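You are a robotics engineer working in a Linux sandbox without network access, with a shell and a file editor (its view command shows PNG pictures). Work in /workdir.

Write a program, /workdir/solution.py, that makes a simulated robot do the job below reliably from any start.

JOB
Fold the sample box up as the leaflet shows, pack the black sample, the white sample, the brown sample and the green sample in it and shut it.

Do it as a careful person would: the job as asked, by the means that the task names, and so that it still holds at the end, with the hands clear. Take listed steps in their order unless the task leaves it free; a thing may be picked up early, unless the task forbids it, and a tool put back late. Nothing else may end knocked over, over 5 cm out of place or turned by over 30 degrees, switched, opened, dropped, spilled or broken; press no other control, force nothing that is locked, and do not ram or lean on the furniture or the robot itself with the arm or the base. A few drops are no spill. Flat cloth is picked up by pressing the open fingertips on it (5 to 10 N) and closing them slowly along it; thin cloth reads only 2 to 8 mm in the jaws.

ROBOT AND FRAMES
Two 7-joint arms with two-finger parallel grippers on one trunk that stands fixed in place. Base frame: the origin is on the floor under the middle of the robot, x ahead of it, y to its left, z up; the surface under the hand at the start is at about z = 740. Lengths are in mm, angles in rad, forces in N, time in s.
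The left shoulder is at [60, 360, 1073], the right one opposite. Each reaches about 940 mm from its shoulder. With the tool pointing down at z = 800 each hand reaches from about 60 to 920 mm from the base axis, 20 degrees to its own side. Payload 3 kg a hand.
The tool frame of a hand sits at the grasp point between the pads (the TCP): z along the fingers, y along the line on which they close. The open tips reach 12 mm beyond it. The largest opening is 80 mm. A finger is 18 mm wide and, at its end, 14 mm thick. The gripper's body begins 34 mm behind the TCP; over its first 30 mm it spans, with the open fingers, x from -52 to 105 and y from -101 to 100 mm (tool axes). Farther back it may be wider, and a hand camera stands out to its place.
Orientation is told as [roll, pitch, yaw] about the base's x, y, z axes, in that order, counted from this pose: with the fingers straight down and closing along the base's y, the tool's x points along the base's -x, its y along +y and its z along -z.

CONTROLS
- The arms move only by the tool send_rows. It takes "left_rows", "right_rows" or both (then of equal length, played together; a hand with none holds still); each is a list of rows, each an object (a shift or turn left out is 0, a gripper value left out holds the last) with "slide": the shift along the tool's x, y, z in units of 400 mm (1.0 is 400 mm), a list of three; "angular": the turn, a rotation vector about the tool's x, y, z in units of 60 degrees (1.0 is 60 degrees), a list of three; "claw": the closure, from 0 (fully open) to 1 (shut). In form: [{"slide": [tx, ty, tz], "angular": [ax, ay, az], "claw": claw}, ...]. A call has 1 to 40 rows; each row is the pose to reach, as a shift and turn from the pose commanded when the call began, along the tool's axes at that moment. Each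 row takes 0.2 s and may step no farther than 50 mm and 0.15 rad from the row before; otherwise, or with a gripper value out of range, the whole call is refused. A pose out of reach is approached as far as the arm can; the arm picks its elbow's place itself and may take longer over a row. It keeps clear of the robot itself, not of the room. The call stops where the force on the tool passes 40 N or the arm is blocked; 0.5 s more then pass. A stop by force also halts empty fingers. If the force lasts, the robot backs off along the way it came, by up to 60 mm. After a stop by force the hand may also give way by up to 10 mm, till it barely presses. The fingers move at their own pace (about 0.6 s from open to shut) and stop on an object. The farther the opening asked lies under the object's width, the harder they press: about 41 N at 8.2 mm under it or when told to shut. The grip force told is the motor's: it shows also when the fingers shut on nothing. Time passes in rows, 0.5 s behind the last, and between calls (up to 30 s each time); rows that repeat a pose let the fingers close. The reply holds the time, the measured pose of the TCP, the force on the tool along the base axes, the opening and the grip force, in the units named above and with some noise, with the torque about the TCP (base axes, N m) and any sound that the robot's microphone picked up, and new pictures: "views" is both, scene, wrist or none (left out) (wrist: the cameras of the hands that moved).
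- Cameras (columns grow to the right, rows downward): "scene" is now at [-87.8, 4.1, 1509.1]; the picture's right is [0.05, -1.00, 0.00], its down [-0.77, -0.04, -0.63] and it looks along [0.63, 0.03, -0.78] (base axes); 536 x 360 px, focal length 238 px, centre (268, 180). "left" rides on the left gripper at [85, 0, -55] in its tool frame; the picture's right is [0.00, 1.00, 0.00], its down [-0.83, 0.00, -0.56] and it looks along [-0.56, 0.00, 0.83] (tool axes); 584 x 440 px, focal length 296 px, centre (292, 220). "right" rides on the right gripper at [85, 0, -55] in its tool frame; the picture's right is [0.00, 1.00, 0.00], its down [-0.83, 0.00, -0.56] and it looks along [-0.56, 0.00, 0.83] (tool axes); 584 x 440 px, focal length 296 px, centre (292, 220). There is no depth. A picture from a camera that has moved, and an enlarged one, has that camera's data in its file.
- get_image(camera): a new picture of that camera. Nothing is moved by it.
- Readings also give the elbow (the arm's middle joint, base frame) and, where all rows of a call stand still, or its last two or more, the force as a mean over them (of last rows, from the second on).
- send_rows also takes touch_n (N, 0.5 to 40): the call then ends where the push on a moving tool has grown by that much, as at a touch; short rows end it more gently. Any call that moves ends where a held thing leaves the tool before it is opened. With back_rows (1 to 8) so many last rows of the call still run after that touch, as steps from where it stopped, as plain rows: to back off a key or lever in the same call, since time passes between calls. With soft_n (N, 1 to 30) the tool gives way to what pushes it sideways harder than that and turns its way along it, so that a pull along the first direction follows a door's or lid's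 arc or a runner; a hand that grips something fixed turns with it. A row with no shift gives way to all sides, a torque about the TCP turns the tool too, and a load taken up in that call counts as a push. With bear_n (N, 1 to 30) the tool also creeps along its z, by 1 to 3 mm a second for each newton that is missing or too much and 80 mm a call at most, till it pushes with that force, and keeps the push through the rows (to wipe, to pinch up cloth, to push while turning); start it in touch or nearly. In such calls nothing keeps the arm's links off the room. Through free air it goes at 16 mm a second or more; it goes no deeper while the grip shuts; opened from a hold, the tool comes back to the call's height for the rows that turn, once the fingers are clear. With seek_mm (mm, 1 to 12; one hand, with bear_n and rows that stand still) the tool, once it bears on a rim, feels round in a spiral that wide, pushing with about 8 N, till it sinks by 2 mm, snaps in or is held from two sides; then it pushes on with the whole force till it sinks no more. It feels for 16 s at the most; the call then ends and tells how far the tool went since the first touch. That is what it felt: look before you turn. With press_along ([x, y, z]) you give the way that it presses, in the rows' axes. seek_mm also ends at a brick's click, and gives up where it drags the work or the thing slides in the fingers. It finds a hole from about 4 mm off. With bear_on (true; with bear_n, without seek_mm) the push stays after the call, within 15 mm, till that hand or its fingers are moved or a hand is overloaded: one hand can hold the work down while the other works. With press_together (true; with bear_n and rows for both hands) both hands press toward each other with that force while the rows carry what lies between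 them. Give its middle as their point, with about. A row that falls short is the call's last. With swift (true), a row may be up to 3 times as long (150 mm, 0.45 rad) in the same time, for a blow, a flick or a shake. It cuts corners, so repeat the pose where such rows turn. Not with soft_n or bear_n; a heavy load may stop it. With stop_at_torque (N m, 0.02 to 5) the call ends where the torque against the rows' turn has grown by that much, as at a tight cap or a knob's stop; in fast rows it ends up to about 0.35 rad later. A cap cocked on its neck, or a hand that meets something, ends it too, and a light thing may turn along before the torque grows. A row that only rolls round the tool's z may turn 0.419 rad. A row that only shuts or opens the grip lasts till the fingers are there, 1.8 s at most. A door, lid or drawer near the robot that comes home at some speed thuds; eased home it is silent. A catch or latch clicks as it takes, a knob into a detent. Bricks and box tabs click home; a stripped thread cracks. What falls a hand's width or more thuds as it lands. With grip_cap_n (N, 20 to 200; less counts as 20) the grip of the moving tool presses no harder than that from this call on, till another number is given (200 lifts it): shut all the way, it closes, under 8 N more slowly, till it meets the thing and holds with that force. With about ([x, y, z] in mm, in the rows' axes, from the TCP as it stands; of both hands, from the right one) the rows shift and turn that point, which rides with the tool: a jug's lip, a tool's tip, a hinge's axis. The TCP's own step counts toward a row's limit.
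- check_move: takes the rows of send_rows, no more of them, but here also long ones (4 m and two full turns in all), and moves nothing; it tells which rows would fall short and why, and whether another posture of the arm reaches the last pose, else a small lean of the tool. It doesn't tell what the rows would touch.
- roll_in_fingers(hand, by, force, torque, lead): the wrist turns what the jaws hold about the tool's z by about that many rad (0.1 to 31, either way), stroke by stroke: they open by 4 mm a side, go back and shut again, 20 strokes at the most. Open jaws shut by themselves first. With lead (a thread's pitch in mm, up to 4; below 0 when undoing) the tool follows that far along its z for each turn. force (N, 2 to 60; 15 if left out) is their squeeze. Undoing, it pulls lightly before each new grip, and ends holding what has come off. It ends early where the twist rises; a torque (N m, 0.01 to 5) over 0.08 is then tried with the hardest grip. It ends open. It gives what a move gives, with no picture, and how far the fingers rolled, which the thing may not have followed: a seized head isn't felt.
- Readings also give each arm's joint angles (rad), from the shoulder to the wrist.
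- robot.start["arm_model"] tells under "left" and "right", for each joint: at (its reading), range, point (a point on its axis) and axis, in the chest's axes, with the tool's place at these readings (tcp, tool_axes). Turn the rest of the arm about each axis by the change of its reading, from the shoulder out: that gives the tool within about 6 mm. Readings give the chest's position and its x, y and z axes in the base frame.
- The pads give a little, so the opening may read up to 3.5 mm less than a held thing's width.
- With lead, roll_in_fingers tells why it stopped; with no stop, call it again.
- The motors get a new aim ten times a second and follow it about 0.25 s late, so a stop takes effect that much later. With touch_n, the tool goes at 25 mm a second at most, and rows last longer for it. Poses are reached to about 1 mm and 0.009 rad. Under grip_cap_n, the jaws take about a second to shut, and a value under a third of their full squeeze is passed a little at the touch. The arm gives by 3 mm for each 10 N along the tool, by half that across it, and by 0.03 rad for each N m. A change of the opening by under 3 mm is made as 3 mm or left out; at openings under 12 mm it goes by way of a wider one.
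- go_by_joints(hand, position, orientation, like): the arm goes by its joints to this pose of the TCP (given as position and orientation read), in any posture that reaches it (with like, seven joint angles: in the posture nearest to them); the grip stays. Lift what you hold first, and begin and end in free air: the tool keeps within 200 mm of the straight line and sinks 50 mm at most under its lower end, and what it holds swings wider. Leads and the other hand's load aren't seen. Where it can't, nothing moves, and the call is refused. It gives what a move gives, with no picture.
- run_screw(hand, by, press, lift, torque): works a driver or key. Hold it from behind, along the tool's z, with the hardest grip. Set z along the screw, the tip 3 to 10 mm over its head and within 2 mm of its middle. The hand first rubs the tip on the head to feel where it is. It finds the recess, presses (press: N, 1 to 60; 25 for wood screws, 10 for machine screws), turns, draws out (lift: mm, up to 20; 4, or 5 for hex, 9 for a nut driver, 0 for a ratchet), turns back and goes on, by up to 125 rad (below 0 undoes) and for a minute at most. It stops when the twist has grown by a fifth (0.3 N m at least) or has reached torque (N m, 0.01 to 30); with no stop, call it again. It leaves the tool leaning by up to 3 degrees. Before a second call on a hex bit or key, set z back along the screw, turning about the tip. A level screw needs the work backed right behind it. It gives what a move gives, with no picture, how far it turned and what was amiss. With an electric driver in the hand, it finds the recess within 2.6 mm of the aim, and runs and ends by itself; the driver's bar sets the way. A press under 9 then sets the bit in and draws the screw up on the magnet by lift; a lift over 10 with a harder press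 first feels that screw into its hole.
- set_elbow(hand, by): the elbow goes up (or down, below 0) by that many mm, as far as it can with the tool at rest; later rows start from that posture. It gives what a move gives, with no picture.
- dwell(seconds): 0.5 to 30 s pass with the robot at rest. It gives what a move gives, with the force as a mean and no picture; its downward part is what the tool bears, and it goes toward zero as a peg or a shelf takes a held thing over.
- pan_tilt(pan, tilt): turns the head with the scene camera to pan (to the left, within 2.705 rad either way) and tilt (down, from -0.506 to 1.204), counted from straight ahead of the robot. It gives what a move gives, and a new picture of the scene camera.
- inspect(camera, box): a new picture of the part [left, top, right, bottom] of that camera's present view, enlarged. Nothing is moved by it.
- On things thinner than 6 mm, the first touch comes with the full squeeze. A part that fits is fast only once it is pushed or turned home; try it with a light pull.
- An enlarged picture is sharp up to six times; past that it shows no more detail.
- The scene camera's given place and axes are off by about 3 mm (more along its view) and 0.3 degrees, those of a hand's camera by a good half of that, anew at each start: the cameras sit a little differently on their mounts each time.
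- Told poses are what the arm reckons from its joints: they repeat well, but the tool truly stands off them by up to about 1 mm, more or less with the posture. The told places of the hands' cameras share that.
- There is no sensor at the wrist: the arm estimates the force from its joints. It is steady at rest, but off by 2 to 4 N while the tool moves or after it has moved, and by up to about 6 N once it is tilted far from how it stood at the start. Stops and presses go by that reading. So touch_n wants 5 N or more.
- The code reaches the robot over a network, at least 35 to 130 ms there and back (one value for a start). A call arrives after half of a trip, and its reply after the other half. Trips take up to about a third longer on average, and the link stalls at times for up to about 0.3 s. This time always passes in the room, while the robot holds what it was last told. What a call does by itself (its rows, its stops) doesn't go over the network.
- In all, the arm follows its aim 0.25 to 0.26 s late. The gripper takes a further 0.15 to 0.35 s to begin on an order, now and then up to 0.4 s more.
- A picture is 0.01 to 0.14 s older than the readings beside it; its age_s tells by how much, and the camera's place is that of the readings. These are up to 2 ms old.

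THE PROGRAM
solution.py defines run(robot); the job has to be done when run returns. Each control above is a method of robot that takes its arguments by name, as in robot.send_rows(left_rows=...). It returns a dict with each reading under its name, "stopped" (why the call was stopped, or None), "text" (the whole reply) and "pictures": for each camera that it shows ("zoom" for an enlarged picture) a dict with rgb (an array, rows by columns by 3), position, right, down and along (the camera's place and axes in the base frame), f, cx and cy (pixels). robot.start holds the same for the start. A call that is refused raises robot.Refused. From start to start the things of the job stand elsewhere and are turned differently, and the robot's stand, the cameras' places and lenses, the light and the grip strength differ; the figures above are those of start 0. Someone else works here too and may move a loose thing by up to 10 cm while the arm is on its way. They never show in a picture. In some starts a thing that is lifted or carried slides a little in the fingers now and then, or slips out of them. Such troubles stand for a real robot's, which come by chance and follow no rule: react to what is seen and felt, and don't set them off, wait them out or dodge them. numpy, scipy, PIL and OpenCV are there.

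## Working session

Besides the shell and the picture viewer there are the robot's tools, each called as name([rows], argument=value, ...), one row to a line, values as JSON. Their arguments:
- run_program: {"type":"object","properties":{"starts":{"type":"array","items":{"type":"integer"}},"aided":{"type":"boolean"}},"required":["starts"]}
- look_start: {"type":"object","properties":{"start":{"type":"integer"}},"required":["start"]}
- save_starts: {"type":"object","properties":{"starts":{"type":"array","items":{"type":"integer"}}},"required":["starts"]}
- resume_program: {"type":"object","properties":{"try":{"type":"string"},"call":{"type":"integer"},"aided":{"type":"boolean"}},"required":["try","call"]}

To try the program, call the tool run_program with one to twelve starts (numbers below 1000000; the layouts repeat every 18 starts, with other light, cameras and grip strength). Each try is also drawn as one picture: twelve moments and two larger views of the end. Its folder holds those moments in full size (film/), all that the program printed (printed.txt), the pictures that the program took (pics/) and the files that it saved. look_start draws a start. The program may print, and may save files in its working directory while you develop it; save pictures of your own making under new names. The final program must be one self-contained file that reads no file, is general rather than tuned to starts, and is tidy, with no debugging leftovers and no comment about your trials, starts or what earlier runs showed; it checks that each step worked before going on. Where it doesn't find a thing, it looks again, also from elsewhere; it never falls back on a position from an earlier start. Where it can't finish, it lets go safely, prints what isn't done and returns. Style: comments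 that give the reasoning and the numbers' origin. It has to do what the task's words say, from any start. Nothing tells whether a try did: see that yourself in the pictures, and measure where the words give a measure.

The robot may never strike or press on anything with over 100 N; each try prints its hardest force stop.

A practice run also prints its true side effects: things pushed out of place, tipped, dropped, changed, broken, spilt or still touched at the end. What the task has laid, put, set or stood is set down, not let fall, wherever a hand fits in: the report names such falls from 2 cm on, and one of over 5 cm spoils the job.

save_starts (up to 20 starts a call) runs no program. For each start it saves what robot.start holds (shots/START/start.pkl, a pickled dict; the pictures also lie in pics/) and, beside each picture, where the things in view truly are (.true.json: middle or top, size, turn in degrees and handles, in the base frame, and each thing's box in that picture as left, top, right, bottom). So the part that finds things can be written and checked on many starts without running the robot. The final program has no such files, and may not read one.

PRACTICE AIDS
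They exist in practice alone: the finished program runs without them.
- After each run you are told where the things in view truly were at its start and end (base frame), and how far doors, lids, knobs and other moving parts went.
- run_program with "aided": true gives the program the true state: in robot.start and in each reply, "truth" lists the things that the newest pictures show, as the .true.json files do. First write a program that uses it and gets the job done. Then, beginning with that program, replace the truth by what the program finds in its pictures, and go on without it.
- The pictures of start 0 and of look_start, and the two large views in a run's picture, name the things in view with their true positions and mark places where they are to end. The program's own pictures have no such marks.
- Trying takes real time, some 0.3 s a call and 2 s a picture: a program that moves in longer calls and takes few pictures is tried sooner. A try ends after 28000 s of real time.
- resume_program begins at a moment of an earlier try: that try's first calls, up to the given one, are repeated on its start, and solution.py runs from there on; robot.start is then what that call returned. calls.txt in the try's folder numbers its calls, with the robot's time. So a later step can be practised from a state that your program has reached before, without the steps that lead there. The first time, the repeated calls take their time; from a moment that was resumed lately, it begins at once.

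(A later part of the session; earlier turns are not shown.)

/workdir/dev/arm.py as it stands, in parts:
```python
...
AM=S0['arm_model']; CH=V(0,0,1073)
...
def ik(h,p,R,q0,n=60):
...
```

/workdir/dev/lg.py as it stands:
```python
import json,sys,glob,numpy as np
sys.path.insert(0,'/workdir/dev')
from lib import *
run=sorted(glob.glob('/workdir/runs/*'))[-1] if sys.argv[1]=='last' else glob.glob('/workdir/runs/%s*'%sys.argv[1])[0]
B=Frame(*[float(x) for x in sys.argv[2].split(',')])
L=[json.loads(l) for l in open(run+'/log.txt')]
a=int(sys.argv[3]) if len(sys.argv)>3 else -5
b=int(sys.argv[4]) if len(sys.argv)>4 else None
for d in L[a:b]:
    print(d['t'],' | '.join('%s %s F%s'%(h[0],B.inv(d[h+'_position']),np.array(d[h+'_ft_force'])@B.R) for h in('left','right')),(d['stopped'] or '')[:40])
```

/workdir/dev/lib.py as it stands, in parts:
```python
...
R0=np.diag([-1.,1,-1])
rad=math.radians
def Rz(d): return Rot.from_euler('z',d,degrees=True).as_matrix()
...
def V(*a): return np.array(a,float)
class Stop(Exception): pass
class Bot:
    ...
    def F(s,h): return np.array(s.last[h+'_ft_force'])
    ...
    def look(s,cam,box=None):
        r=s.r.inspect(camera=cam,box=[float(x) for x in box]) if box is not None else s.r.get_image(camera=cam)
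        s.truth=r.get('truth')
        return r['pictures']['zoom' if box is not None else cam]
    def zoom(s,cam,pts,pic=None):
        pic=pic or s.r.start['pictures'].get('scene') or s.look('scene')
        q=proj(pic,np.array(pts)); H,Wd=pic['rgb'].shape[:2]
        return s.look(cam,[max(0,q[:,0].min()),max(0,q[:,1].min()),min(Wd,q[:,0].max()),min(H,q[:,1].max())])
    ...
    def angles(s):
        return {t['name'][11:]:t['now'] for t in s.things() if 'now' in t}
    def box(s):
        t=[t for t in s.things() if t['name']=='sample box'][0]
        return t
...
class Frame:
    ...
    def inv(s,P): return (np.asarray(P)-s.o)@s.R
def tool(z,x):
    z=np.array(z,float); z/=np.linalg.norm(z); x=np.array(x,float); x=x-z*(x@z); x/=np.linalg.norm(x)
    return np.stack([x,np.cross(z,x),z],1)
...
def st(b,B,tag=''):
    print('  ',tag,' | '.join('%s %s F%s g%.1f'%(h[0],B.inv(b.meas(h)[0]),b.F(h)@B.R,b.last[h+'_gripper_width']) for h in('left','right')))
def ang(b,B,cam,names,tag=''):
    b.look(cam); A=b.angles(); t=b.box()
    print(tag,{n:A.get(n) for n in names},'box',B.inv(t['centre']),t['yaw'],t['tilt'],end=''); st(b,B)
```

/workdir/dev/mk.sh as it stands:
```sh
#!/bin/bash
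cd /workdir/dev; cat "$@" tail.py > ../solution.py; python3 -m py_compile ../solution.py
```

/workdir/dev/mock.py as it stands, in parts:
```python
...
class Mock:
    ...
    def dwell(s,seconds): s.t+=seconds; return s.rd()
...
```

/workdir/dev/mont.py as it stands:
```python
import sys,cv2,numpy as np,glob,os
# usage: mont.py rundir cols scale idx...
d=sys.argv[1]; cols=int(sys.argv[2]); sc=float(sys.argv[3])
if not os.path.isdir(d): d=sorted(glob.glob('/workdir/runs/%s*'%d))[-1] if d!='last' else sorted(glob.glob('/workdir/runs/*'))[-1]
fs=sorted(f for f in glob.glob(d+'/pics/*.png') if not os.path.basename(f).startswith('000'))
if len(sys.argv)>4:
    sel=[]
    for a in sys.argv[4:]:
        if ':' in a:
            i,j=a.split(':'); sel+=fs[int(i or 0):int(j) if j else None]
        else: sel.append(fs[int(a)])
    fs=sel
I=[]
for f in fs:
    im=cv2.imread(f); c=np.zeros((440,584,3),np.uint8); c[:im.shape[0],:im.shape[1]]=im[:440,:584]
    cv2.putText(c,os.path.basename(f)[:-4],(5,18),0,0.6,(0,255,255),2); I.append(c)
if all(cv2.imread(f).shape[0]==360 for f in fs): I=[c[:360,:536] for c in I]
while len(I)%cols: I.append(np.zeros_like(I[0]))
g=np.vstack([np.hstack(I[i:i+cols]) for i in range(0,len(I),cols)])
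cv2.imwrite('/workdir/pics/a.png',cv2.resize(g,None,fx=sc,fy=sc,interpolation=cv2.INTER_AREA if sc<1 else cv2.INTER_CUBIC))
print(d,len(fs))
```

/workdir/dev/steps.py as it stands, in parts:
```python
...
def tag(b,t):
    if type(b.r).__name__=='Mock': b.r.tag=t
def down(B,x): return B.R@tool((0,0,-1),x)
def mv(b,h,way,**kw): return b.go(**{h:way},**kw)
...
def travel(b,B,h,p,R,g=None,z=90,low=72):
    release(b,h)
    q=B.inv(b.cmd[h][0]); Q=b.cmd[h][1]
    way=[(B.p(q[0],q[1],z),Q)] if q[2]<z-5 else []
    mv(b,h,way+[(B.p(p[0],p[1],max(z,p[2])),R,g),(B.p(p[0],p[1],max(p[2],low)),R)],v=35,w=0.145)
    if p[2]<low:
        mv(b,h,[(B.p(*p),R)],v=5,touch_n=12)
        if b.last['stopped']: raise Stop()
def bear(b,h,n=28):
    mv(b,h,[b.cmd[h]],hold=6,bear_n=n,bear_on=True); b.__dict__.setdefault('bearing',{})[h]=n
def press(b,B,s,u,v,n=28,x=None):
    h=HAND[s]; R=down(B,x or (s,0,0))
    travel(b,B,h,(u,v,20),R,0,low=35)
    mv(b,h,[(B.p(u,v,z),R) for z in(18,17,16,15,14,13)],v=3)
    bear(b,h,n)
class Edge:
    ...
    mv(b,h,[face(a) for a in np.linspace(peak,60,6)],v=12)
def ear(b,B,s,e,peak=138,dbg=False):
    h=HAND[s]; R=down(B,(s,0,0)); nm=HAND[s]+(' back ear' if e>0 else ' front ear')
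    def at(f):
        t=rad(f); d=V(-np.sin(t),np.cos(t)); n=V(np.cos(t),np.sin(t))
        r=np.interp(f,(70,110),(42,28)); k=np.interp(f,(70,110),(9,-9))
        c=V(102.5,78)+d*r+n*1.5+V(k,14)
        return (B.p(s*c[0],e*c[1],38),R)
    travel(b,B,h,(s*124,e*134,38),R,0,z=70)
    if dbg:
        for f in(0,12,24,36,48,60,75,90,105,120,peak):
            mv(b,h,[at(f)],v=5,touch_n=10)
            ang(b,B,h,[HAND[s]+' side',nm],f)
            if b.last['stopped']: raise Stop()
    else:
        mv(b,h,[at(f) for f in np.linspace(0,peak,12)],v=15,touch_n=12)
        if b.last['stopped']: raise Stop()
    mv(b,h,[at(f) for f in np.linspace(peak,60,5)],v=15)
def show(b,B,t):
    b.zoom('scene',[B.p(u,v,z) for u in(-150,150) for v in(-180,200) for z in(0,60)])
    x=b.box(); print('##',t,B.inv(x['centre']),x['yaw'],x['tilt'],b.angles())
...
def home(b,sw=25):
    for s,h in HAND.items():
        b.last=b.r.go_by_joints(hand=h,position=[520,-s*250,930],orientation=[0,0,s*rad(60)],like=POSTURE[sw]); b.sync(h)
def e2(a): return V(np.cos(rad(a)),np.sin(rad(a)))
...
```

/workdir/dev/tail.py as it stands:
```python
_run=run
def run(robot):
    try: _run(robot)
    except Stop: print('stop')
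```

resume_program(try="047_start16", call=186, aided=true)

```text
start 16: the program ran to its end; ended at 478 s after 63 calls; force stops 0; side effects: none; picture: runs/048_start16/film.png
truly, at the start (base frame, mm): sample box middle [426.0, 20.0, 741.0], turned -92.0 degrees; sample middle [435.0, -222.0, 762.0], turned -98.0 degrees; sample box inside top [428.0, 20.0, 743.0], turned -92.0 degrees; sample middle [512.0, -236.0, 762.0], turned -105.0 degrees; sample middle [589.0, -250.0, 762.0], turned -103.0 degrees; sample middle [665.0, -265.0, 762.0], turned -96.0 degrees; sample board middle [550.0, -243.0, 746.0], turned -101.0 degrees; sample box left lid wing middle [634.0, 127.0, 741.0], turned to 0.0 degrees (shut 90.0, open 0.0); sample box lid middle [627.0, 14.0, 741.0], turned to 0.0 degrees (shut 90.0, open 0.0); sample box lid flap middle [721.0, 11.0, 741.0], turned to 0.0 degrees (shut 90.0, open 0.0); sample box left back ear middle [532.0, 140.0, 741.0], turned to 0.0 degrees (shut 90.0, open 0.0); sample box right side middle [422.0, -103.0, 741.0], turned to 0.0 degrees (shut 90.0, open 0.0); sample box back wall middle [529.0, 17.0, 741.0], turned to -0.0 degrees (shut 90.0, open 0.0); sample box right front ear middle [317.0, -99.0, 741.0], turned to -0.0 degrees (shut 90.0, open 0.0); box leaflet middle [741.0, 409.0, 873.0], turned -82.0 degrees; sample box right back ear middle [525.0, -106.0, 741.0], turned to 0.0 degrees (shut 90.0, open 0.0)
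truly, at the end (base frame, mm): sample box middle [434.0, 22.0, 742.0], turned -94.0 degrees; sample middle [435.0, -222.0, 762.0], turned -98.0 degrees; sample box inside top [436.0, 22.0, 743.0], turned -94.0 degrees; sample middle [512.0, -236.0, 762.0], turned -105.0 degrees; sample middle [589.0, -250.0, 762.0], turned -103.0 degrees; sample middle [665.0, -265.0, 762.0], turned -96.0 degrees; sample board middle [550.0, -243.0, 746.0], turned -101.0 degrees; sample box left side middle [442.0, 124.0, 763.0], turned to 88.6 degrees (shut 90.0, open 0.0); sample box right back ear middle [515.0, -63.0, 763.0], turned to 71.0 degrees (shut 90.0, open 0.0); sample box left back ear middle [527.0, 95.0, 763.0], turned to 67.6 degrees (shut 90.0, open 0.0); sample box right side middle [427.0, -79.0, 763.0], turned to 88.6 degrees (shut 90.0, open 0.0); sample box right lid wing middle [631.0, -90.0, 758.0], turned to 88.2 degrees (shut 90.0, open 0.0); sample box wall top middle [356.0, 28.0, 785.0], turned to 80.1 degrees (shut 90.0, open 0.0); sample box inner wall middle [360.0, 28.0, 765.0], turned to 98.8 degrees (shut 90.0, open 0.0); sample box front wall middle [353.0, 28.0, 763.0], turned to 89.4 degrees (shut 90.0, open 0.0); sample box back wall middle [537.0, 15.0, 742.0], turned to -0.1 degrees (shut 90.0, open 0.0)
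truly, parts that move: sample box left lid wing turns from 90 (shut) to 0 (open) degrees: 0 at the start, 0 to 152.5 on the way, 91.2 at the end; sample box lid turns from 90 (shut) to 0 (open) degrees: 0 at the start, -0.3 to 0.1 on the way, 0 at the end; sample box lid flap turns from 90 (shut) to 0 (open) degrees: 0 at the start, 0 to 157.9 on the way, 94.8 at the end; sample box left back ear turns from 90 (shut) to 0 (open) degrees: 0 at the start, 0 to 67.8 on the way, 67.6 at the end; sample box right side turns from 90 (shut) to 0 (open) degrees: 0 at the start, 0 to 90.1 on the way, 88.6 at the end; sample box back wall turns from 90 (shut) to 0 (open) degrees: -0 at the start, -1.1 to 0.2 on the way, -0.1 at the end; sample box right front ear turns from 90 (shut) to 0 (open) degrees: -0 at the start, -0 to 90.6 on the way, 89.5 at the end; sample box right back ear turns from 90 (shut) to 0 (open) degrees: 0 at the start, 0 to 71 on the way, 71 at the end
   seat 29.4 [33.7  0.5] 7.1
peak {'right lid wing': 146.5} box [-4.1  1.9  2. ] -93.0 0    l [-79.4 258.2  14.4] F[-5.3 -4.3 27.1] g0.0 | r [ 86.5 195.2  30.1] F[0.5 2.8 6.2] g0.0
 {'right lid wing': 88.2} box [-4.1  1.9  2. ] -93.0 0    l [-79.3 258.2  14.4] F[-4.9 -4.3 26.9] g0.0 | r [125.9 193.9  35.8] F[ 1.1  1.4 -0.4] g0.0
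   seat 31.1 [35.   0.8] 7.1
peak {'left lid wing': 151.6} box [-2.1  3.9  2. ] -93.0 0    l [-87.3 195.6  27.3] F[-0.6 -0.7  6.1] g0.0 | r [ 72.9 256.3  16. ] F[ 5.8 -7.4 28.3] g0.0
 {'left lid wing': 91.3} box [-2.1  3.9  2. ] -93.0 0    l [-126.   194.8   34.8] F[0.8 0.4 0.5] g0.0 | r [ 72.8 256.5  16. ] F[ 6.  -7.2 28.4] g0.0
   seat 28.4 [35.7  2.7] 5.8
peak {'lid flap': 156.2} box [-5.1  2.8  2. ] -94.0 0    l [-58.7 170.9  14.2] F[-3.  -8.9 28.3] g0.0 | r [ 49.8 267.9  26.8] F[ 1.2 -0.5  4.5] g0.0
 {'lid flap': 94.8} box [-5.1  3.8  2. ] -94.0 0    l [-58.6 171.3  14.3] F[-2.  -8.3 28.1] g0.0 | r [ 50.2 306.2  36.3] F[0.1 1.2 1. ] g0.0
## end [-5.1  2.8  2. ] -94.0 0 {'left side': 88.6, 'right back ear': 71.0, 'left back ear': 67.6, 'right side': 88.6, 'right lid wing': 88.2, 'wall top': 80.1, 'inner wall': 98.8, 'front wall': 89.4, 'back wall': -0.1, 'left lid wing': 91.2}
```

```bash
cd /workdir/dev && tail -2 ../runs/048*/calls.txt && python3 - <<'E'
s=open('steps.py').read()
s=s.replace("def ear(b,B,s,e,peak=138,dbg=False):","def ear(b,B,s,e,peak=156,dbg=False,secs=8):")
s=s.replace("        if b.last['stopped']: raise Stop()\n    mv(b,h,[at(f) for f in np.linspace(peak,60,5)],v=15)","        if b.last['stopped']: raise Stop()\n    b.r.dwell(seconds=secs)\n    mv(b,h,[at(f) for f in np.linspace(peak,60,5)],v=15)")
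open('steps.py','w').write(s)
E
cat > e12.py <<'E'
def pack(b,B,c,yaw,u,v):
    h='right'; S=Frame(c[0],c[1],yaw); R=down(S,(1,0,0))
    travel(b,S,h,(0,0,26.5),R,62,z=100,low=50)
    mv(b,h,[(S.p(0,0,26.5),R,0)],hold=2); print(b.last['right_gripper_width'],b.last['right_finger_force'])
    R=down(B,(1,0,0)); travel(b,B,h,(u,v,30),R,z=100,low=30); st(b,B)
    mv(b,h,[(B.p(u,v,15.5),R)],v=3,touch_n=6); st(b,B)
    p,R=b.cmd[h]; mv(b,h,[(p,R,51)],hold=2); mv(b,h,[(p+V(0,0,70),R)],v=20)
def run(robot):
    b=Bot(robot); B=Frame(434,22,-94)
    tag(b,'Le'); press(b,B,1,70,-20); ear(b,B,-1,1)
    tag(b,'Re'); press(b,B,-1,-70,-20); ear(b,B,1,1)
    travel(b,B,'left',(-200,0,110),down(B,(-1,0,0)),0,z=90)
    ang(b,B,'right',['left back ear','right back ear'])
    tag(b,'pack')
    for c,y,uv in zip([(435,-222),(512,-236),(589,-250),(665,-265)],(-98,-105,-103,-96),[(-40,-26),(40,-26),(-40,37),(40,37)]):
        pack(b,B,c,y,*uv)
    travel(b,B,'right',(220,0,110),down(B,(1,0,0)),0,z=90)
    show(b,B,'end')
E
./mk.sh lib.py steps.py e12.py
```

```text
248 478.2 s get_image
249 478.3 s inspect
```

resume_program(try="048_start16", call=249, aided=true)

```text
start 16: the program ran to its end; ended at 597 s after 53 calls; force stops 0; side effects: none; picture: runs/049_start16/film.png
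truly, at the start (base frame, mm): sample box middle [426.0, 20.0, 741.0], turned -92.0 degrees; sample middle [435.0, -222.0, 762.0], turned -98.0 degrees; sample box inside top [428.0, 20.0, 743.0], turned -92.0 degrees; sample middle [512.0, -236.0, 762.0], turned -105.0 degrees; sample middle [589.0, -250.0, 762.0], turned -103.0 degrees; sample middle [665.0, -265.0, 762.0], turned -96.0 degrees; sample board middle [550.0, -243.0, 746.0], turned -101.0 degrees; sample box left lid wing middle [634.0, 127.0, 741.0], turned to 0.0 degrees (shut 90.0, open 0.0); sample box lid middle [627.0, 14.0, 741.0], turned to 0.0 degrees (shut 90.0, open 0.0); sample box lid flap middle [721.0, 11.0, 741.0], turned to 0.0 degrees (shut 90.0, open 0.0); sample box left back ear middle [532.0, 140.0, 741.0], turned to 0.0 degrees (shut 90.0, open 0.0); sample box right side middle [422.0, -103.0, 741.0], turned to 0.0 degrees (shut 90.0, open 0.0); sample box back wall middle [529.0, 17.0, 741.0], turned to -0.0 degrees (shut 90.0, open 0.0); sample box right front ear middle [317.0, -99.0, 741.0], turned to -0.0 degrees (shut 90.0, open 0.0); box leaflet middle [741.0, 409.0, 873.0], turned -82.0 degrees; sample box right back ear middle [525.0, -106.0, 741.0], turned to 0.0 degrees (shut 90.0, open 0.0)
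truly, at the end (base frame, mm): sample box middle [429.0, 23.0, 741.0], turned -94.0 degrees; sample middle [408.0, 65.0, 753.0], turned -94.0 degrees; sample box inside top [431.0, 23.0, 743.0], turned -94.0 degrees; sample middle [403.0, -16.0, 753.0], turned -94.0 degrees; sample middle [473.0, 59.0, 753.0], turned -94.0 degrees; sample middle [468.0, -20.0, 753.0], turned -94.0 degrees; sample box left side middle [437.0, 125.0, 763.0], turned to 88.6 degrees (shut 90.0, open 0.0); sample box right side middle [421.0, -79.0, 763.0], turned to 88.6 degrees (shut 90.0, open 0.0); sample box left back ear middle [513.0, 94.0, 763.0], turned to 91.1 degrees (shut 90.0, open 0.0); sample board middle [550.0, -243.0, 746.0], turned -101.0 degrees; sample box right back ear middle [499.0, -60.0, 763.0], turned to 94.7 degrees (shut 90.0, open 0.0); sample box wall top middle [351.0, 29.0, 785.0], turned to 80.1 degrees (shut 90.0, open 0.0); sample box inner wall middle [355.0, 29.0, 765.0], turned to 98.8 degrees (shut 90.0, open 0.0); sample box front wall middle [348.0, 29.0, 763.0], turned to 89.4 degrees (shut 90.0, open 0.0); sample box left lid wing middle [640.0, 103.0, 758.0], turned to 91.2 degrees (shut 90.0, open 0.0); sample box back wall middle [532.0, 15.0, 742.0], turned to 0.0 degrees (shut 90.0, open 0.0)
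truly, parts that move: sample box left lid wing turns from 90 (shut) to 0 (open) degrees: 0 at the start, 0 to 91.2 on the way, 91.2 at the end; sample box lid turns from 90 (shut) to 0 (open) degrees: 0 at the start, 0 to 0.1 on the way, -0 at the end; sample box lid flap turns from 90 (shut) to 0 (open) degrees: 0 at the start, 0 to 157.9 on the way, 94.7 at the end; sample box left back ear turns from 90 (shut) to 0 (open) degrees: 0 at the start, 0 to 154.4 on the way, 91.1 at the end; sample box right side turns from 90 (shut) to 0 (open) degrees: 0 at the start, 0 to 88.7 on the way, 88.6 at the end; sample box back wall turns from 90 (shut) to 0 (open) degrees: -0 at the start, -0.1 to -0 on the way, 0 at the end; sample box right front ear turns from 90 (shut) to 0 (open) degrees: -0 at the start, -0 to 89.5 on the way, 89.5 at the end; sample box right back ear turns from 90 (shut) to 0 (open) degrees: 0 at the start, 0 to 161.4 on the way, 94.7 at the end
 {'left back ear': 91.2, 'right back ear': 94.8} box [-1.1  0.9  1. ] -94.0 0    l [-200.4    0.6  109.6] F[ 0.3 -1.5 -0.4] g0.0 | r [ 76.1 114.5  38.2] F[ 0.2  1.3 -0.9] g0.0
44.8 33.2
    l [-200.3    0.5  109.6] F[ 0.3 -0.4  0.3] g0.0 | r [-40.4 -25.6  30.4] F[-0.7  1.9 -2.2] g44.8
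STOPPED stopped in row 5 (right hand): the force on the tool changed by as much as was asked; the commanded pose now lies on the row's line, as far along as the tool got
    l [-200.4    0.3  109.7] F[ 0.2 -0.4  0.3] g0.0 | r [-40.2 -24.5  18.5] F[-1.1  0.   1.3] g44.8
45.1 33.0
    l [-200.4    0.3  109.7] F[0.7 1.  0.2] g0.0 | r [ 39.7 -27.2  30.2] F[-0.6  1.9 -1.6] g45.1
STOPPED stopped in row 5 (right hand): the force on the tool changed by as much as was asked; the commanded pose now lies on the row's line, as far along as the tool got
    l [-200.4    0.3  109.7] F[0.8 0.8 0.2] g0.0 | r [ 39.9 -26.4  16.8] F[ 0.6  0.3 -1.8] g45.1
44.8 33.0
    l [-200.4    0.3  109.7] F[ 1.4 -0.  -0.2] g0.0 | r [-40.2  36.   29.3] F[-0.9  2.8 -1.5] g44.8
STOPPED stopped in row 5 (right hand): the force on the tool changed by as much as was asked; the commanded pose now lies on the row's line, as far along as the tool got
    l [-200.4    0.3  109.7] F[ 1.5  0.1 -0.2] g0.0 | r [-40.5  36.6  18.8] F[-0.3  0.5  0.7] g44.8
45.1 33.0
    l [-200.4    0.2  109.8] F[-0.1 -0.6  0. ] g0.0 | r [40.4 35.8 30.7] F[ 1.1  1.8 -1. ] g45.1
STOPPED stopped in row 5 (right hand): the force on the tool changed by as much as was asked; the commanded pose now lies on the row's line, as far along as the tool got
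    l [-200.4    0.4  109.7] F[ 0.1 -0.5  0. ] g0.0 | r [40.9 36.6 17.9] F[-0.2  0.4 -2.3] g45.1
## end [-0.6 -5.1  1. ] -94.0 0 {'left side': 88.6, 'right side': 88.6, 'left back ear': 91.1, 'right back ear': 94.7, 'wall top': 80.1, 'inner wall': 98.8, 'front wall': 89.4, 'left lid wing': 91.2, 'back wall': 0.0}
```

```bash
cd /workdir/dev && python3 mont.py last 2 1 -1 0; tail -2 ../runs/049*/calls.txt; python3 lg.py last 434,22,-94 -22
```

```text
/workdir/runs/049_start16 2
301 597.0 s get_image
302 597.0 s inspect
554.4 l [-200.5    0.3  109.7] F[ 1.   0.5 -0.5] | r [251.6  95.2  48.9] F[-0.4  1.   1. ] 
556.0 l [-200.4    0.3  109.7] F[ 1.1  0.6 -0.6] | r [251.9  95.3  25.9] F[-1.4  0.3  0.8] 
557.6 l [-200.4    0.3  109.6] F[ 1.2  0.6 -0.6] | r [251.9  95.4  25.9] F[-0.7  1.3  0.1] 
560.6 l [-200.4    0.3  109.7] F[0.7 1.  0.2] | r [ 39.7 -27.2  30.2] F[-0.6  1.9 -1.6] 
562.5 l [-200.4    0.3  109.7] F[0.8 0.8 0.2] | r [ 39.9 -26.4  16.8] F[ 0.6  0.3 -1.8] stopped in row 5 (right hand): the force
564.0 l [-200.4    0.4  109.7] F[0.9 0.8 0.3] | r [ 39.9 -26.4  16.8] F[-0.6  0.4  0.8] 
565.4 l [-200.3    0.4  109.6] F[0.7 0.9 0. ] | r [ 40.5 -27.2  86.4] F[ 0.9  1.2 -2. ] 
568.4 l [-200.4    0.3  109.7] F[ 1.6  0.5 -0.1] | r [260.9 173.4  50.6] F[ 0.2  0.4 -0.7] 
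570.0 l [-200.4    0.4  109.6] F[1.5 0.5 0. ] | r [260.2 173.6  27.5] F[-1.3 -0.3  0.9] 
571.6 l [-200.4    0.4  109.7] F[1.5 0.5 0. ] | r [260.2 173.5  27.6] F[-1.3 -0.5  0.5] 
575.1 l [-200.4    0.3  109.7] F[ 1.4 -0.  -0.2] | r [-40.2  36.   29.3] F[-0.9  2.8 -1.5] 
576.9 l [-200.4    0.3  109.7] F[ 1.5  0.1 -0.2] | r [-40.5  36.6  18.8] F[-0.3  0.5  0.7] stopped in row 5 (right hand): the force
578.5 l [-200.4    0.4  109.7] F[ 1.4 -0.  -0.2] | r [-40.1  36.4  18.8] F[-0.6  0.6  0.1] 
580.0 l [-200.4    0.3  109.6] F[ 1.3 -0.  -0.5] | r [-39.9  36.4  88.4] F[-1.2  1.5 -0.9] 
583.4 l [-200.4    0.2  109.7] F[ 1.   0.1 -0.6] | r [271.  250.6  50.3] F[0.9 0.9 1. ] 
584.9 l [-200.4    0.3  109.7] F[ 1.  -0.  -0.6] | r [270.8 249.9  26.3] F[-0.6  1.3  1. ] 
586.7 l [-200.5    0.3  109.6] F[ 1.   0.1 -0.6] | r [270.7 249.8  26.5] F[-0.   1.6  0.2] 
590.1 l [-200.4    0.2  109.8] F[-0.1 -0.6  0. ] | r [40.4 35.8 30.7] F[ 1.1  1.8 -1. ] 
591.9 l [-200.4    0.4  109.7] F[ 0.1 -0.5  0. ] | r [40.9 36.6 17.9] F[-0.2  0.4 -2.3] stopped in row 5 (right hand): the force
593.5 l [-200.4    0.4  109.7] F[ 0.  -0.4  0. ] | r [40.9 36.6 17.9] F[-0.5  0.5 -0.3] 
594.9 l [-200.4    0.4  109.6] F[ 0.3 -0.4  0. ] | r [41.2 36.4 87.5] F[ 0.3  0.3 -0.7] 
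596.9 l [-200.2    0.4  109.6] F[-0.2 -0.3  0. ] | r [219.6   0.4 109.8] F[0.6 1.7 0. ] 
```

View /workdir/pics/a.png

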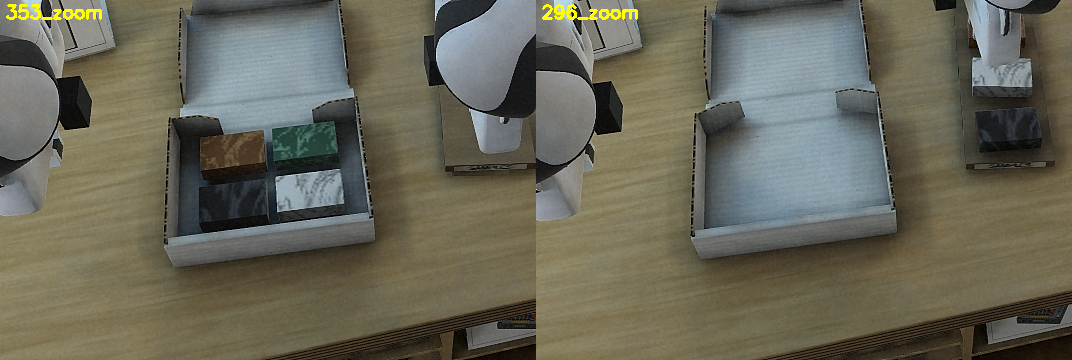

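```bash
cd /workdir/dev && cat > e13.py <<'E'
def lidpt(be,la,a,n):
    return V(81.5,1.5)+42.5*e2(be)+a*e2(be+la)+n*e2(be+la+90)
def run(robot):
    b=Bot(robot); B=Frame(429,23,-94)
    if type(robot).__name__=='Mock': home(b,35)
    N=['back wall','lid','lid flap','left lid wing','right lid wing','left back ear','right back ear']
    def A(t):
        b.zoom('scene',[B.p(u,v,z) for u in(-150,150) for v in(-120,200) for z in(0,200)])
        a=b.angles(); x=b.box(); print(t,[a.get(n) for n in N],B.inv(x['centre']),x['yaw'],x['tilt'],b.F('left')@B.R,b.F('right')@B.R)
    def wing(th,g=None,up=0):
        P=lidpt(th,0,111,21.5+up); z=e2(th-130)
        return (B.p(96.5,*P),B.R@tool((0,*z),(0,-1,0)),g)
    def tip(be,la,back=0,up=0,u=-65):
        P=lidpt(be,la,138,-1.5)
        return (B.p(u,P[0]+14+back,P[1]+12+up),down(B,(-1,0,0)),0)
    tag(b,'lift')
    mv(b,'right',[wing(0,24,80),wing(0,24,30)]); mv(b,'right',[wing(0,24)],v=5,touch_n=10)
    mv(b,'right',[wing(0,0)],hold=2); print(b.last['right_gripper_width'])
    mv(b,'right',[wing(t) for t in np.linspace(5,45,9)],v=12); A(45)
    mv(b,'right',[wing(t) for t in np.linspace(50,87,8)],v=12); A(87)
    tag(b,'take')
    p,R=b.cmd['left']; mv(b,'left',[(B.p(-200,0,260),R),tip(87,0,20,60),tip(87,0,20)]); mv(b,'left',[tip(87,0,1)],v=5)
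    mv(b,'right',[wing(87,20)],hold=2); A('open')
    mv(b,'right',[wing(87,20,50)],v=15); mv(b,'right',[(B.p(230,-30,180),b.cmd['right'][1])])
    tag(b,'shut')
    for la in(20,40,55,65,72):
        mv(b,'left',[tip(88,l) for l in np.linspace(max(la-20,0) if la<50 else la-7,la,4)],v=8); A(la)
E
./mk.sh lib.py steps.py e13.py; python3 mock.py "429,23,-94"
```

```text
429,23,-94 t=38 sw=26,62 lift:164 REACH75 LIM0.00r7 take:50 REACH69 LIM0.00r4 shut:143
```

```bash
cd /workdir/dev && cat > /tmp/t.py <<'E'
import sys; sys.path.insert(0,'/workdir/dev')
from arm import *
np.set_printoptions(precision=2)
e2=lambda a:V(np.cos(rad(a)),np.sin(rad(a)))
def lidpt(be,la,a,n): return V(81.5,1.5)+42.5*e2(be)+a*e2(be+la)+n*e2(be+la+90)
print(AM['right']['range'])
for box in[(429,23,-94),(500,50,-90),(540,100,-90)]:
  B=Frame(*box)
  for h,s in(('right',1),('left',-1)):
   for cam in(-1,1):
    for p0 in(-130,-145):
     q,e=ik(h,V(520,-s*250,930),Rz(s*60)@R0,[-1.32,0.6,1.55,2.42,-0.81,0.89,-0.24])
     R0_=Rz(s*60)@R0; R1=B.R@tool((0,0,-1),(0,cam,0))
     rv=Rot.from_matrix(R1@R0_.T).as_rotvec()
     for t in np.linspace(0,1,12): q,e=ik(h,V(520,-s*250,930)*(1-t)+t*B.p(s*97,235,100),Rot.from_rotvec(rv*t).as_matrix()@R0_,q)
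     out=[]
     for th in [45,30,15]+list(range(0,91,5)):
        P=lidpt(th if out else 0,0,111,21.5); z=e2(th+p0)
        if len(out)<3: P=lidpt(0,0,111,21.5)
        q,e=ik(h,B.p(s*97,*P),B.R@tool((0,*z),(0,cam,0)),q)
        lo,hi=np.array(AM[h]['range']).T; m=np.minimum(q-lo,hi-q); out.append((th,e,m.min(),m.argmin()+1))
     print(box,h,cam,p0,' '.join('%d:%s'%(o[0],'X%d'%o[3] if o[1]>.005 else '%.1f'%o[2]) for o in out[3::2]))
E
python3 /tmp/t.py
```

```text
[[-2.86234, 2.86234], [-1.72788, 1.72788], [-2.86234, 2.86234], [0.10472, 3.03687], [-2.86234, 2.86234], [-0.57596, 3.12414], [-3.64774, 2.07694]]
(429, 23, -94) right -1 -130 0:0.3 10:0.5 20:0.7 30:0.9 40:1.0 50:0.9 60:0.7 70:0.3 80:X7 90:0.0
(429, 23, -94) right -1 -145 0:X2 10:0.3 20:0.7 30:0.9 40:1.1 50:1.0 60:0.9 70:0.7 80:0.6 90:0.0
(429, 23, -94) right 1 -130 0:0.2 10:0.3 20:0.5 30:0.6 40:0.7 50:0.8 60:0.8 70:0.7 80:0.6 90:0.5
(429, 23, -94) right 1 -145 0:X3 10:X2 20:X1 30:X1 40:X1 50:X1 60:X1 70:X1 80:X1 90:X1
(429, 23, -94) left -1 -130 0:X2 10:0.7 20:0.9 30:1.1 40:1.1 50:0.9 60:0.7 70:0.6 80:X7 90:0.0
(429, 23, -94) left -1 -145 0:X4 10:X2 20:0.7 30:0.9 40:1.1 50:1.1 60:0.8 70:0.7 80:0.6 90:X7
(429, 23, -94) left 1 -130 0:X2 10:X2 20:X2 30:X2 40:X2 50:X2 60:X2 70:X2 80:X2 90:X2
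(429, 23, -94) left 1 -145 0:X3 10:X3 20:X2 30:X1 40:X1 50:X1 60:X1 70:X1 80:X1 90:X1
(500, 50, -90) right -1 -130 0:X2 10:X4 20:0.1 30:X2 40:X2 50:X2 60:X2 70:X2 80:X2 90:X2
(500, 50, -90) right -1 -145 0:X2 10:X6 20:X2 30:0.5 40:0.9 50:1.0 60:1.2 70:1.0 80:0.8 90:0.3
(500, 50, -90) right 1 -130 0:X2 10:X2 20:0.1 30:X2 40:X2 50:X2 60:X2 70:X2 80:X2 90:X2
(500, 50, -90) right 1 -145 0:X3 10:X1 20:X3 30:0.0 40:X2 50:X1 60:X1 70:X1 80:X1 90:X1
(500, 50, -90) left -1 -130 0:X1 10:X2 20:X2 30:X2 40:X2 50:X2 60:X2 70:X2 80:X2 90:X5
(500, 50, -90) left -1 -145 0:X2 10:X2 20:X2 30:0.7 40:1.0 50:1.2 60:1.0 70:0.8 80:0.7 90:0.1
(500, 50, -90) left 1 -130 0:X7 10:X2 20:X2 30:X2 40:X2 50:X2 60:X2 70:X2 80:X2 90:X2
(500, 50, -90) left 1 -145 0:X2 10:X2 20:X2 30:0.7 40:0.8 50:0.9 60:1.0 70:0.8 80:0.7 90:0.5
(540, 100, -90) right -1 -130 0:X2 10:X2 20:X2 30:0.4 40:0.8 50:1.0 60:1.1 70:0.8 80:0.6 90:0.2
(540, 100, -90) right -1 -145 0:X2 10:X2 20:X2 30:X4 40:X6 50:0.8 60:1.0 70:1.1 80:0.9 90:0.5
(540, 100, -90) right 1 -130 0:X1 10:X2 20:X2 30:0.4 40:0.8 50:1.0 60:1.1 70:0.9 80:0.7 90:0.5
(540, 100, -90) right 1 -145 0:X2 10:X4 20:X1 30:X3 40:X3 50:0.4 60:0.4 70:0.5 80:0.6 90:0.6
(540, 100, -90) left -1 -130 0:X2 10:X4 20:0.6 30:0.9 40:1.1 50:1.1 60:0.8 70:0.6 80:0.2 90:X6
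(540, 100, -90) left -1 -145 0:X2 10:X2 20:X2 30:0.6 40:0.9 50:1.1 60:1.1 70:0.9 80:0.7 90:0.3
(540, 100, -90) left 1 -130 0:X2 10:X2 20:0.6 30:0.7 40:0.8 50:0.8 60:0.8 70:0.6 80:0.2 90:X6
(540, 100, -90) left 1 -145 0:X2 10:X2 20:X2 30:0.0 40:X2 50:X2 60:X2 70:X2 80:X2 90:X2
```

```bash
cd /workdir/dev && cat > e13.py <<'E'
def lidpt(be,la,a,n):
    return V(81.5,1.5)+42.5*e2(be)+a*e2(be+la)+n*e2(be+la+90)
def run(robot):
    b=Bot(robot); B=Frame(429,23,-94)
    if type(robot).__name__=='Mock': home(b,35)
    N=['back wall','lid','lid flap','left lid wing','right lid wing','left back ear','right back ear']
    def A(t):
        b.zoom('scene',[B.p(u,v,z) for u in(-150,150) for v in(-120,200) for z in(0,200)])
        a=b.angles(); x=b.box(); print(t,[a.get(n) for n in N],B.inv(x['centre']),x['yaw'],x['tilt'],b.F('left')@B.R,b.F('right')@B.R)
    def flap(th,g=None,up=0,phi=98):
        d=e2(th+phi); P=lidpt(th,0,153.3,0)+d*(25+up)
        return (B.p(55,*P),B.R@tool((0,*-d),(1,0,0)),g)
    def tip(be,la,back=0,up=0,u=-65):
        th=be+la
        if th<90: P=lidpt(be,la,154.8,-1.5)-V(0,10)
        else: P=lidpt(be,la,144.8,-1.5)
        return (B.p(u,P[0]+14+back,P[1]+12+up),down(B,(-1,0,0)),0)
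    tag(b,'lift')
    mv(b,'right',[flap(0,24,80),flap(0,24,30)]); mv(b,'right',[flap(0,24)],v=5,touch_n=10)
    mv(b,'right',[flap(0,0)],hold=2); print(b.last['right_gripper_width'])
    mv(b,'right',[flap(t) for t in np.linspace(5,45,9)],v=12); A(45)
    tag(b,'take')
    p,R=b.cmd['left']; mv(b,'left',[(B.p(-200,0,200),R),(B.p(-160,260,200),R),tip(45,0,25,30),tip(45,0,12)]); mv(b,'left',[tip(45,0,0)],v=5)
    mv(b,'right',[flap(45,20)],hold=2); A('open')
    mv(b,'right',[flap(45,20,50)],v=15); mv(b,'right',[(B.p(230,0,200),down(B,(1,0,0)))])
    tag(b,'shut')
    mv(b,'left',[tip(t,0) for t in np.linspace(50,85,8)],v=12); A(85); l0=0
    for la in(20,45,60,68):
        mv(b,'left',[tip(85,l) for l in np.linspace(l0,la,5)],v=10); A(la); l0=la
E
./mk.sh lib.py steps.py e13.py; python3 mock.py "429,23,-94" "500,50,-90" "540,100,-90"
```

```text
429,23,-94 t=37 sw=32,-10 lift:176 take:42 shut:161
500,50,-90 t=37 sw=32,-10 lift:176 take:42 shut:161
540,100,-90 t=37 sw=32,-10 lift:176 take:42 shut:161
```

resume_program(try="049_start16", call=302, aided=true)

```text
start 16: the program ran to its end; ended at 630 s after 28 calls; force stops 0; side effects: sample box lid is still touched; picture: runs/050_start16/film.png
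truly, at the start (base frame, mm): sample box middle [426.0, 20.0, 741.0], turned -92.0 degrees; sample middle [435.0, -222.0, 762.0], turned -98.0 degrees; sample box inside top [428.0, 20.0, 743.0], turned -92.0 degrees; sample middle [512.0, -236.0, 762.0], turned -105.0 degrees; sample middle [589.0, -250.0, 762.0], turned -103.0 degrees; sample middle [665.0, -265.0, 762.0], turned -96.0 degrees; sample board middle [550.0, -243.0, 746.0], turned -101.0 degrees; sample box left lid wing middle [634.0, 127.0, 741.0], turned to 0.0 degrees (shut 90.0, open 0.0); sample box lid middle [627.0, 14.0, 741.0], turned to 0.0 degrees (shut 90.0, open 0.0); sample box lid flap middle [721.0, 11.0, 741.0], turned to 0.0 degrees (shut 90.0, open 0.0); sample box left back ear middle [532.0, 140.0, 741.0], turned to 0.0 degrees (shut 90.0, open 0.0); sample box right side middle [422.0, -103.0, 741.0], turned to 0.0 degrees (shut 90.0, open 0.0); sample box back wall middle [529.0, 17.0, 741.0], turned to -0.0 degrees (shut 90.0, open 0.0); sample box right front ear middle [317.0, -99.0, 741.0], turned to -0.0 degrees (shut 90.0, open 0.0); box leaflet middle [741.0, 409.0, 873.0], turned -82.0 degrees; sample box right back ear middle [525.0, -106.0, 741.0], turned to 0.0 degrees (shut 90.0, open 0.0)
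truly, at the end (base frame, mm): sample box middle [430.0, 22.0, 741.0], turned -94.0 degrees; sample middle [409.0, 64.0, 753.0], turned -94.0 degrees; sample middle [403.0, -17.0, 753.0], turned -94.0 degrees; sample box left lid wing middle [440.0, 118.0, 807.0], turned to 91.2 degrees (shut 90.0, open 0.0); sample box lid flap middle [369.0, 27.0, 839.0], turned to 94.9 degrees (shut 90.0, open 0.0); sample box lid middle [443.0, 21.0, 820.0], turned to 61.8 degrees (shut 90.0, open 0.0); sample box left side middle [437.0, 124.0, 763.0], turned to 88.6 degrees (shut 90.0, open 0.0); sample box wall top middle [351.0, 28.0, 785.0], turned to 80.1 degrees (shut 90.0, open 0.0); sample box inner wall middle [355.0, 28.0, 765.0], turned to 98.8 degrees (shut 90.0, open 0.0); sample box front wall middle [348.0, 28.0, 763.0], turned to 89.4 degrees (shut 90.0, open 0.0); sample box left back ear middle [512.0, 94.0, 763.0], turned to 92.7 degrees (shut 90.0, open 0.0); sample box back wall middle [511.0, 16.0, 763.0], turned to 90.7 degrees (shut 90.0, open 0.0); sample box right lid wing middle [425.0, -75.0, 807.0], turned to 88.2 degrees (shut 90.0, open 0.0); sample box right side middle [422.0, -79.0, 763.0], turned to 88.6 degrees (shut 90.0, open 0.0); sample board middle [550.0, -243.0, 746.0], turned -101.0 degrees
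truly, parts that move: sample box left lid wing turns from 90 (shut) to 0 (open) degrees: 0 at the start, 0 to 91.2 on the way, 91.2 at the end; sample box lid turns from 90 (shut) to 0 (open) degrees: 0 at the start, 0 to 61.9 on the way, 61.8 at the end; sample box lid flap turns from 90 (shut) to 0 (open) degrees: 0 at the start, 0 to 97.7 on the way, 94.9 at the end; sample box left back ear turns from 90 (shut) to 0 (open) degrees: 0 at the start, 0 to 154.4 on the way, 92.7 at the end; sample box right side turns from 90 (shut) to 0 (open) degrees: 0 at the start, 0 to 88.6 on the way, 88.6 at the end; sample box back wall turns from 90 (shut) to 0 (open) degrees: -0 at the start, -0.1 to 90.7 on the way, 90.7 at the end; sample box right front ear turns from 90 (shut) to 0 (open) degrees: -0 at the start, -0 to -0 on the way, -0 at the end; sample box right back ear turns from 90 (shut) to 0 (open) degrees: 0 at the start, 0 to 161.4 on the way, 94.7 at the end
3.0
45 [35.5, 12.4, 94.7, 91.2, 88.2, 91.1, 94.7] [0.9 1.1 1. ] -95.0 0 [-1.3  0.3  0.1] [-0.7  2.4 -2.2]
open [36.4, 10.3, 95.1, 91.2, 88.2, 91.1, 94.7] [0.9 1.1 1. ] -94.0 0 [-0.1  1.4  1.7] [-0.2  2.1 -0.1]
85 [76.0, 11.5, 95.1, 91.2, 88.2, 91.1, 94.7] [0.9 1.1 1. ] -94.0 0 [2.  2.  2.8] [-0.5  0.9 -0.7]
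20 [90.6, 13.0, 95.1, 91.2, 88.2, 91.1, 94.7] [0.9 1.1 1. ] -94.0 0 [0.8 0.6 1.8] [-0.2  0.9 -0.6]
45 [90.7, 38.6, 95.1, 91.2, 88.2, 92.5, None] [0.9 1.1 1. ] -94.0 0 [-0.4 -0.2  2.5] [ 0.   1.3 -1. ]
60 [90.7, 53.7, 95.0, 91.2, 88.2, 92.7, None] [0.9 1.1 1. ] -94.0 0 [0.2 0.8 3.6] [-0.8  1.9 -1.7]
68 [90.7, 61.8, 94.9, 91.2, 88.2, 92.7, None] [0.9 1.1 1. ] -94.0 0 [0.3 1.1 2.5] [-0.7  1.9 -1.7]
```

```bash
cd /workdir/dev && python3 mont.py last 3 0.85 0 1 2 4 5 6; tail -4 ../runs/050*/calls.txt
```

```text
/workdir/runs/050_start16 6
327 628.2 s inspect
328 629.8 s send_rows
329 629.8 s get_image
330 629.9 s inspect
```

View /workdir/pics/a.png

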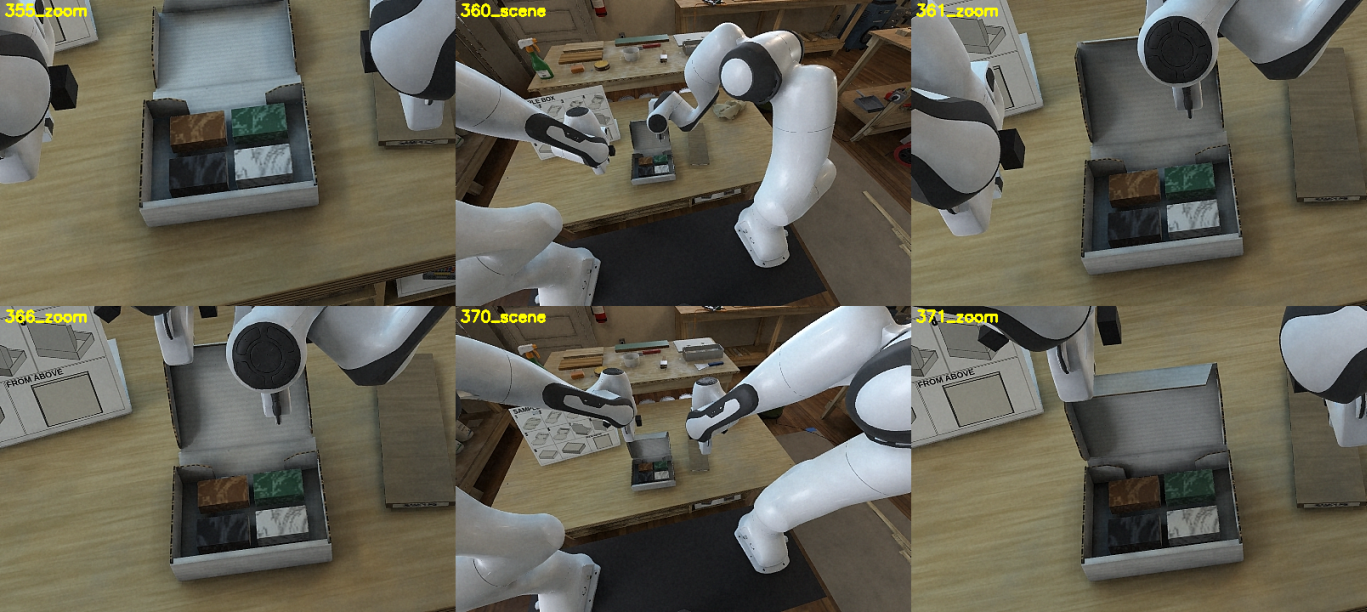

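```bash
cd /workdir/dev && python3 - <<'E'
s=open('e13.py').read()
s=s[:s.index("    tag(b,'lift')")]+'''    l0=68
    for la in(76,80,84,88,92):
        mv(b,'left',[tip(85,l) for l in np.linspace(l0,la,3)],v=5,touch_n=12); A(la); l0=la; st(b,B)
        if b.last['stopped']: break
    p,R=b.cmd['left']; mv(b,'left',[(p+V(0,0,60),R)],v=10); A('up')
'''
s=s.replace("b.zoom('scene',[B.p(u,v,z) for u in(-150,150) for v in(-120,200) for z in(0,200)])","b.zoom('scene',[B.p(u,v,z) for u in(-120,120) for v in(-100,100) for z in(0,90)],PIC)").replace("    N=[","    PIC=b.look('scene')\n    N=[")
open('e14.py','w').write(s)
E
./mk.sh lib.py steps.py e14.py
```

```text
(no output)
```

resume_program(try="050_start16", call=330, aided=true)

```text
start 16: the program ran to its end; ended at 638 s after 9 calls; force stops 0; side effects: sample box lid is still touched; picture: runs/051_start16/film.png
truly, at the start (base frame, mm): sample box middle [426.0, 20.0, 741.0], turned -92.0 degrees; sample middle [435.0, -222.0, 762.0], turned -98.0 degrees; sample box inside top [428.0, 20.0, 743.0], turned -92.0 degrees; sample middle [512.0, -236.0, 762.0], turned -105.0 degrees; sample middle [589.0, -250.0, 762.0], turned -103.0 degrees; sample middle [665.0, -265.0, 762.0], turned -96.0 degrees; sample board middle [550.0, -243.0, 746.0], turned -101.0 degrees; sample box left lid wing middle [634.0, 127.0, 741.0], turned to 0.0 degrees (shut 90.0, open 0.0); sample box lid middle [627.0, 14.0, 741.0], turned to 0.0 degrees (shut 90.0, open 0.0); sample box lid flap middle [721.0, 11.0, 741.0], turned to 0.0 degrees (shut 90.0, open 0.0); sample box left back ear middle [532.0, 140.0, 741.0], turned to 0.0 degrees (shut 90.0, open 0.0); sample box right side middle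 [422.0, -103.0, 741.0], turned to 0.0 degrees (shut 90.0, open 0.0); sample box back wall middle [529.0, 17.0, 741.0], turned to -0.0 degrees (shut 90.0, open 0.0); sample box right front ear middle [317.0, -99.0, 741.0], turned to -0.0 degrees (shut 90.0, open 0.0); box leaflet middle [741.0, 409.0, 873.0], turned -82.0 degrees; sample box right back ear middle [525.0, -106.0, 741.0], turned to 0.0 degrees (shut 90.0, open 0.0)
truly, at the end (base frame, mm): sample box middle [430.0, 22.0, 741.0], turned -94.0 degrees; sample middle [409.0, 64.0, 753.0], turned -94.0 degrees; sample box inside top [431.0, 22.0, 743.0], turned -94.0 degrees; sample middle [403.0, -17.0, 753.0], turned -94.0 degrees; sample middle [474.0, 58.0, 753.0], turned -94.0 degrees; sample middle [469.0, -21.0, 753.0], turned -94.0 degrees; sample box lid flap middle [387.0, 26.0, 861.0], turned to 94.2 degrees (shut 90.0, open 0.0); sample box left lid wing middle [452.0, 118.0, 819.0], turned to 91.2 degrees (shut 90.0, open 0.0); sample box lid middle [457.0, 20.0, 830.0], turned to 62.2 degrees (shut 90.0, open 0.0); sample box wall top middle [351.0, 28.0, 785.0], turned to 80.1 degrees (shut 90.0, open 0.0); sample box left side middle [437.0, 124.0, 763.0], turned to 88.6 degrees (shut 90.0, open 0.0); sample box inner wall middle [355.0, 28.0, 765.0], turned to 98.8 degrees (shut 90.0, open 0.0); sample box front wall middle [348.0, 28.0, 763.0], turned to 89.4 degrees (shut 90.0, open 0.0); sample box left back ear middle [513.0, 94.0, 763.0], turned to 91.2 degrees (shut 90.0, open 0.0); sample box right lid wing middle [437.0, -76.0, 819.0], turned to 88.2 degrees (shut 90.0, open 0.0); sample box back wall middle [514.0, 16.0, 763.0], turned to 80.8 degrees (shut 90.0, open 0.0)
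truly, parts that move: sample box left lid wing turns from 90 (shut) to 0 (open) degrees: 0 at the start, 0 to 91.2 on the way, 91.2 at the end; sample box lid turns from 90 (shut) to 0 (open) degrees: 0 at the start, 0 to 76.5 on the way, 62.2 at the end; sample box lid flap turns from 90 (shut) to 0 (open) degrees: 0 at the start, 0 to 97.7 on the way, 94.2 at the end; sample box left back ear turns from 90 (shut) to 0 (open) degrees: 0 at the start, 0 to 92.7 on the way, 91.2 at the end; sample box right side turns from 90 (shut) to 0 (open) degrees: 0 at the start, 0 to 88.6 on the way, 88.6 at the end; sample box back wall turns from 90 (shut) to 0 (open) degrees: -0 at the start, -0 to 90.7 on the way, 80.8 at the end; sample box right front ear turns from 90 (shut) to 0 (open) degrees: -0 at the start, -0 to -0 on the way, -0 at the end; sample box right back ear turns from 90 (shut) to 0 (open) degrees: 0 at the start, 0 to 94.7 on the way, 94.7 at the end
76 [90.7, 70.0, 94.8, 91.2, 88.2, 92.7, None] [0.9 1.1 1. ] -94.0 0 [-1.1 -1.   0.5] [-1.1  1.6 -1.3]
    l [-64.5 -37.5 104.6] F[-1.1 -1.   0.5] g0.0 | r [229.8   0.3 199.9] F[-1.1  1.6 -1.3] g20.0
80 [90.7, 74.2, 94.8, 91.2, 88.2, 92.7, None] [0.9 1.1 1. ] -94.0 0 [-0.5 -1.4  1.1] [-1.2  0.9 -0.9]
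    l [-64.5 -40.3  94.8] F[-0.5 -1.4  1.1] g0.0 | r [229.7   0.4 199.9] F[-1.2  0.9 -0.9] g20.0
STOPPED stopped in row 5 (left hand): the force on the tool changed by as much as was asked; the commanded pose now lies on the row's line, as far along as the tool got
84 [90.2, 76.5, 94.2, 91.2, 88.2, 91.2, None] [0.9 1.1 1. ] -94.0 0 [-1.5 -0.6  4.6] [ 0.7  1.  -0.5]
    l [-64.7 -41.2  89.9] F[-1.5 -0.6  4.6] g0.0 | r [229.7   0.3 199.9] F[ 0.7  1.  -0.5] g20.0
up [80.8, 62.2, 94.2, 91.2, 88.2, 91.2, None] [0.9 1.1 1. ] -94.0 0 [ 1.2 -0.   1.2] [-0.2  0.7 -0.7]
```

```bash
cd /workdir/dev && python3 - <<'E'
s=open('e14.py').read()
s=s[:s.index("    l0=68")]+'''    mv(b,'left',[tip(85,78)],v=5)
    Rr=B.R@tool((0,np.sin(rad(25)),-np.cos(rad(25))),(1,0,0))
    def fp(v,z): return (B.p(55,v,z)-12*Rr[:,2]-14*(B.R@V(0,np.cos(rad(25)),np.sin(rad(25)))),Rr,0)
    mv(b,'right',[(B.p(200,-130,120),Rr,0),fp(-100,64)]); mv(b,'right',[fp(-70,64)],v=5,touch_n=8); A('push')
    mv(b,'left',[tip(85,87)],v=5,touch_n=10); A('in')
    mv(b,'right',[fp(-110,80),(B.p(220,-130,120),Rr)])
    for la in(92,96,99,101):
        mv(b,'left',[tip(85,la)],v=5,touch_n=20); A(la); st(b,B)
        if b.last['stopped']: break
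    p,R=b.cmd['left']; mv(b,'left',[(p+V(0,0,60),R)],v=10); A('up')
'''
open('e15.py','w').write(s)
E
./mk.sh lib.py steps.py e15.py
```

```text
(no output)
```

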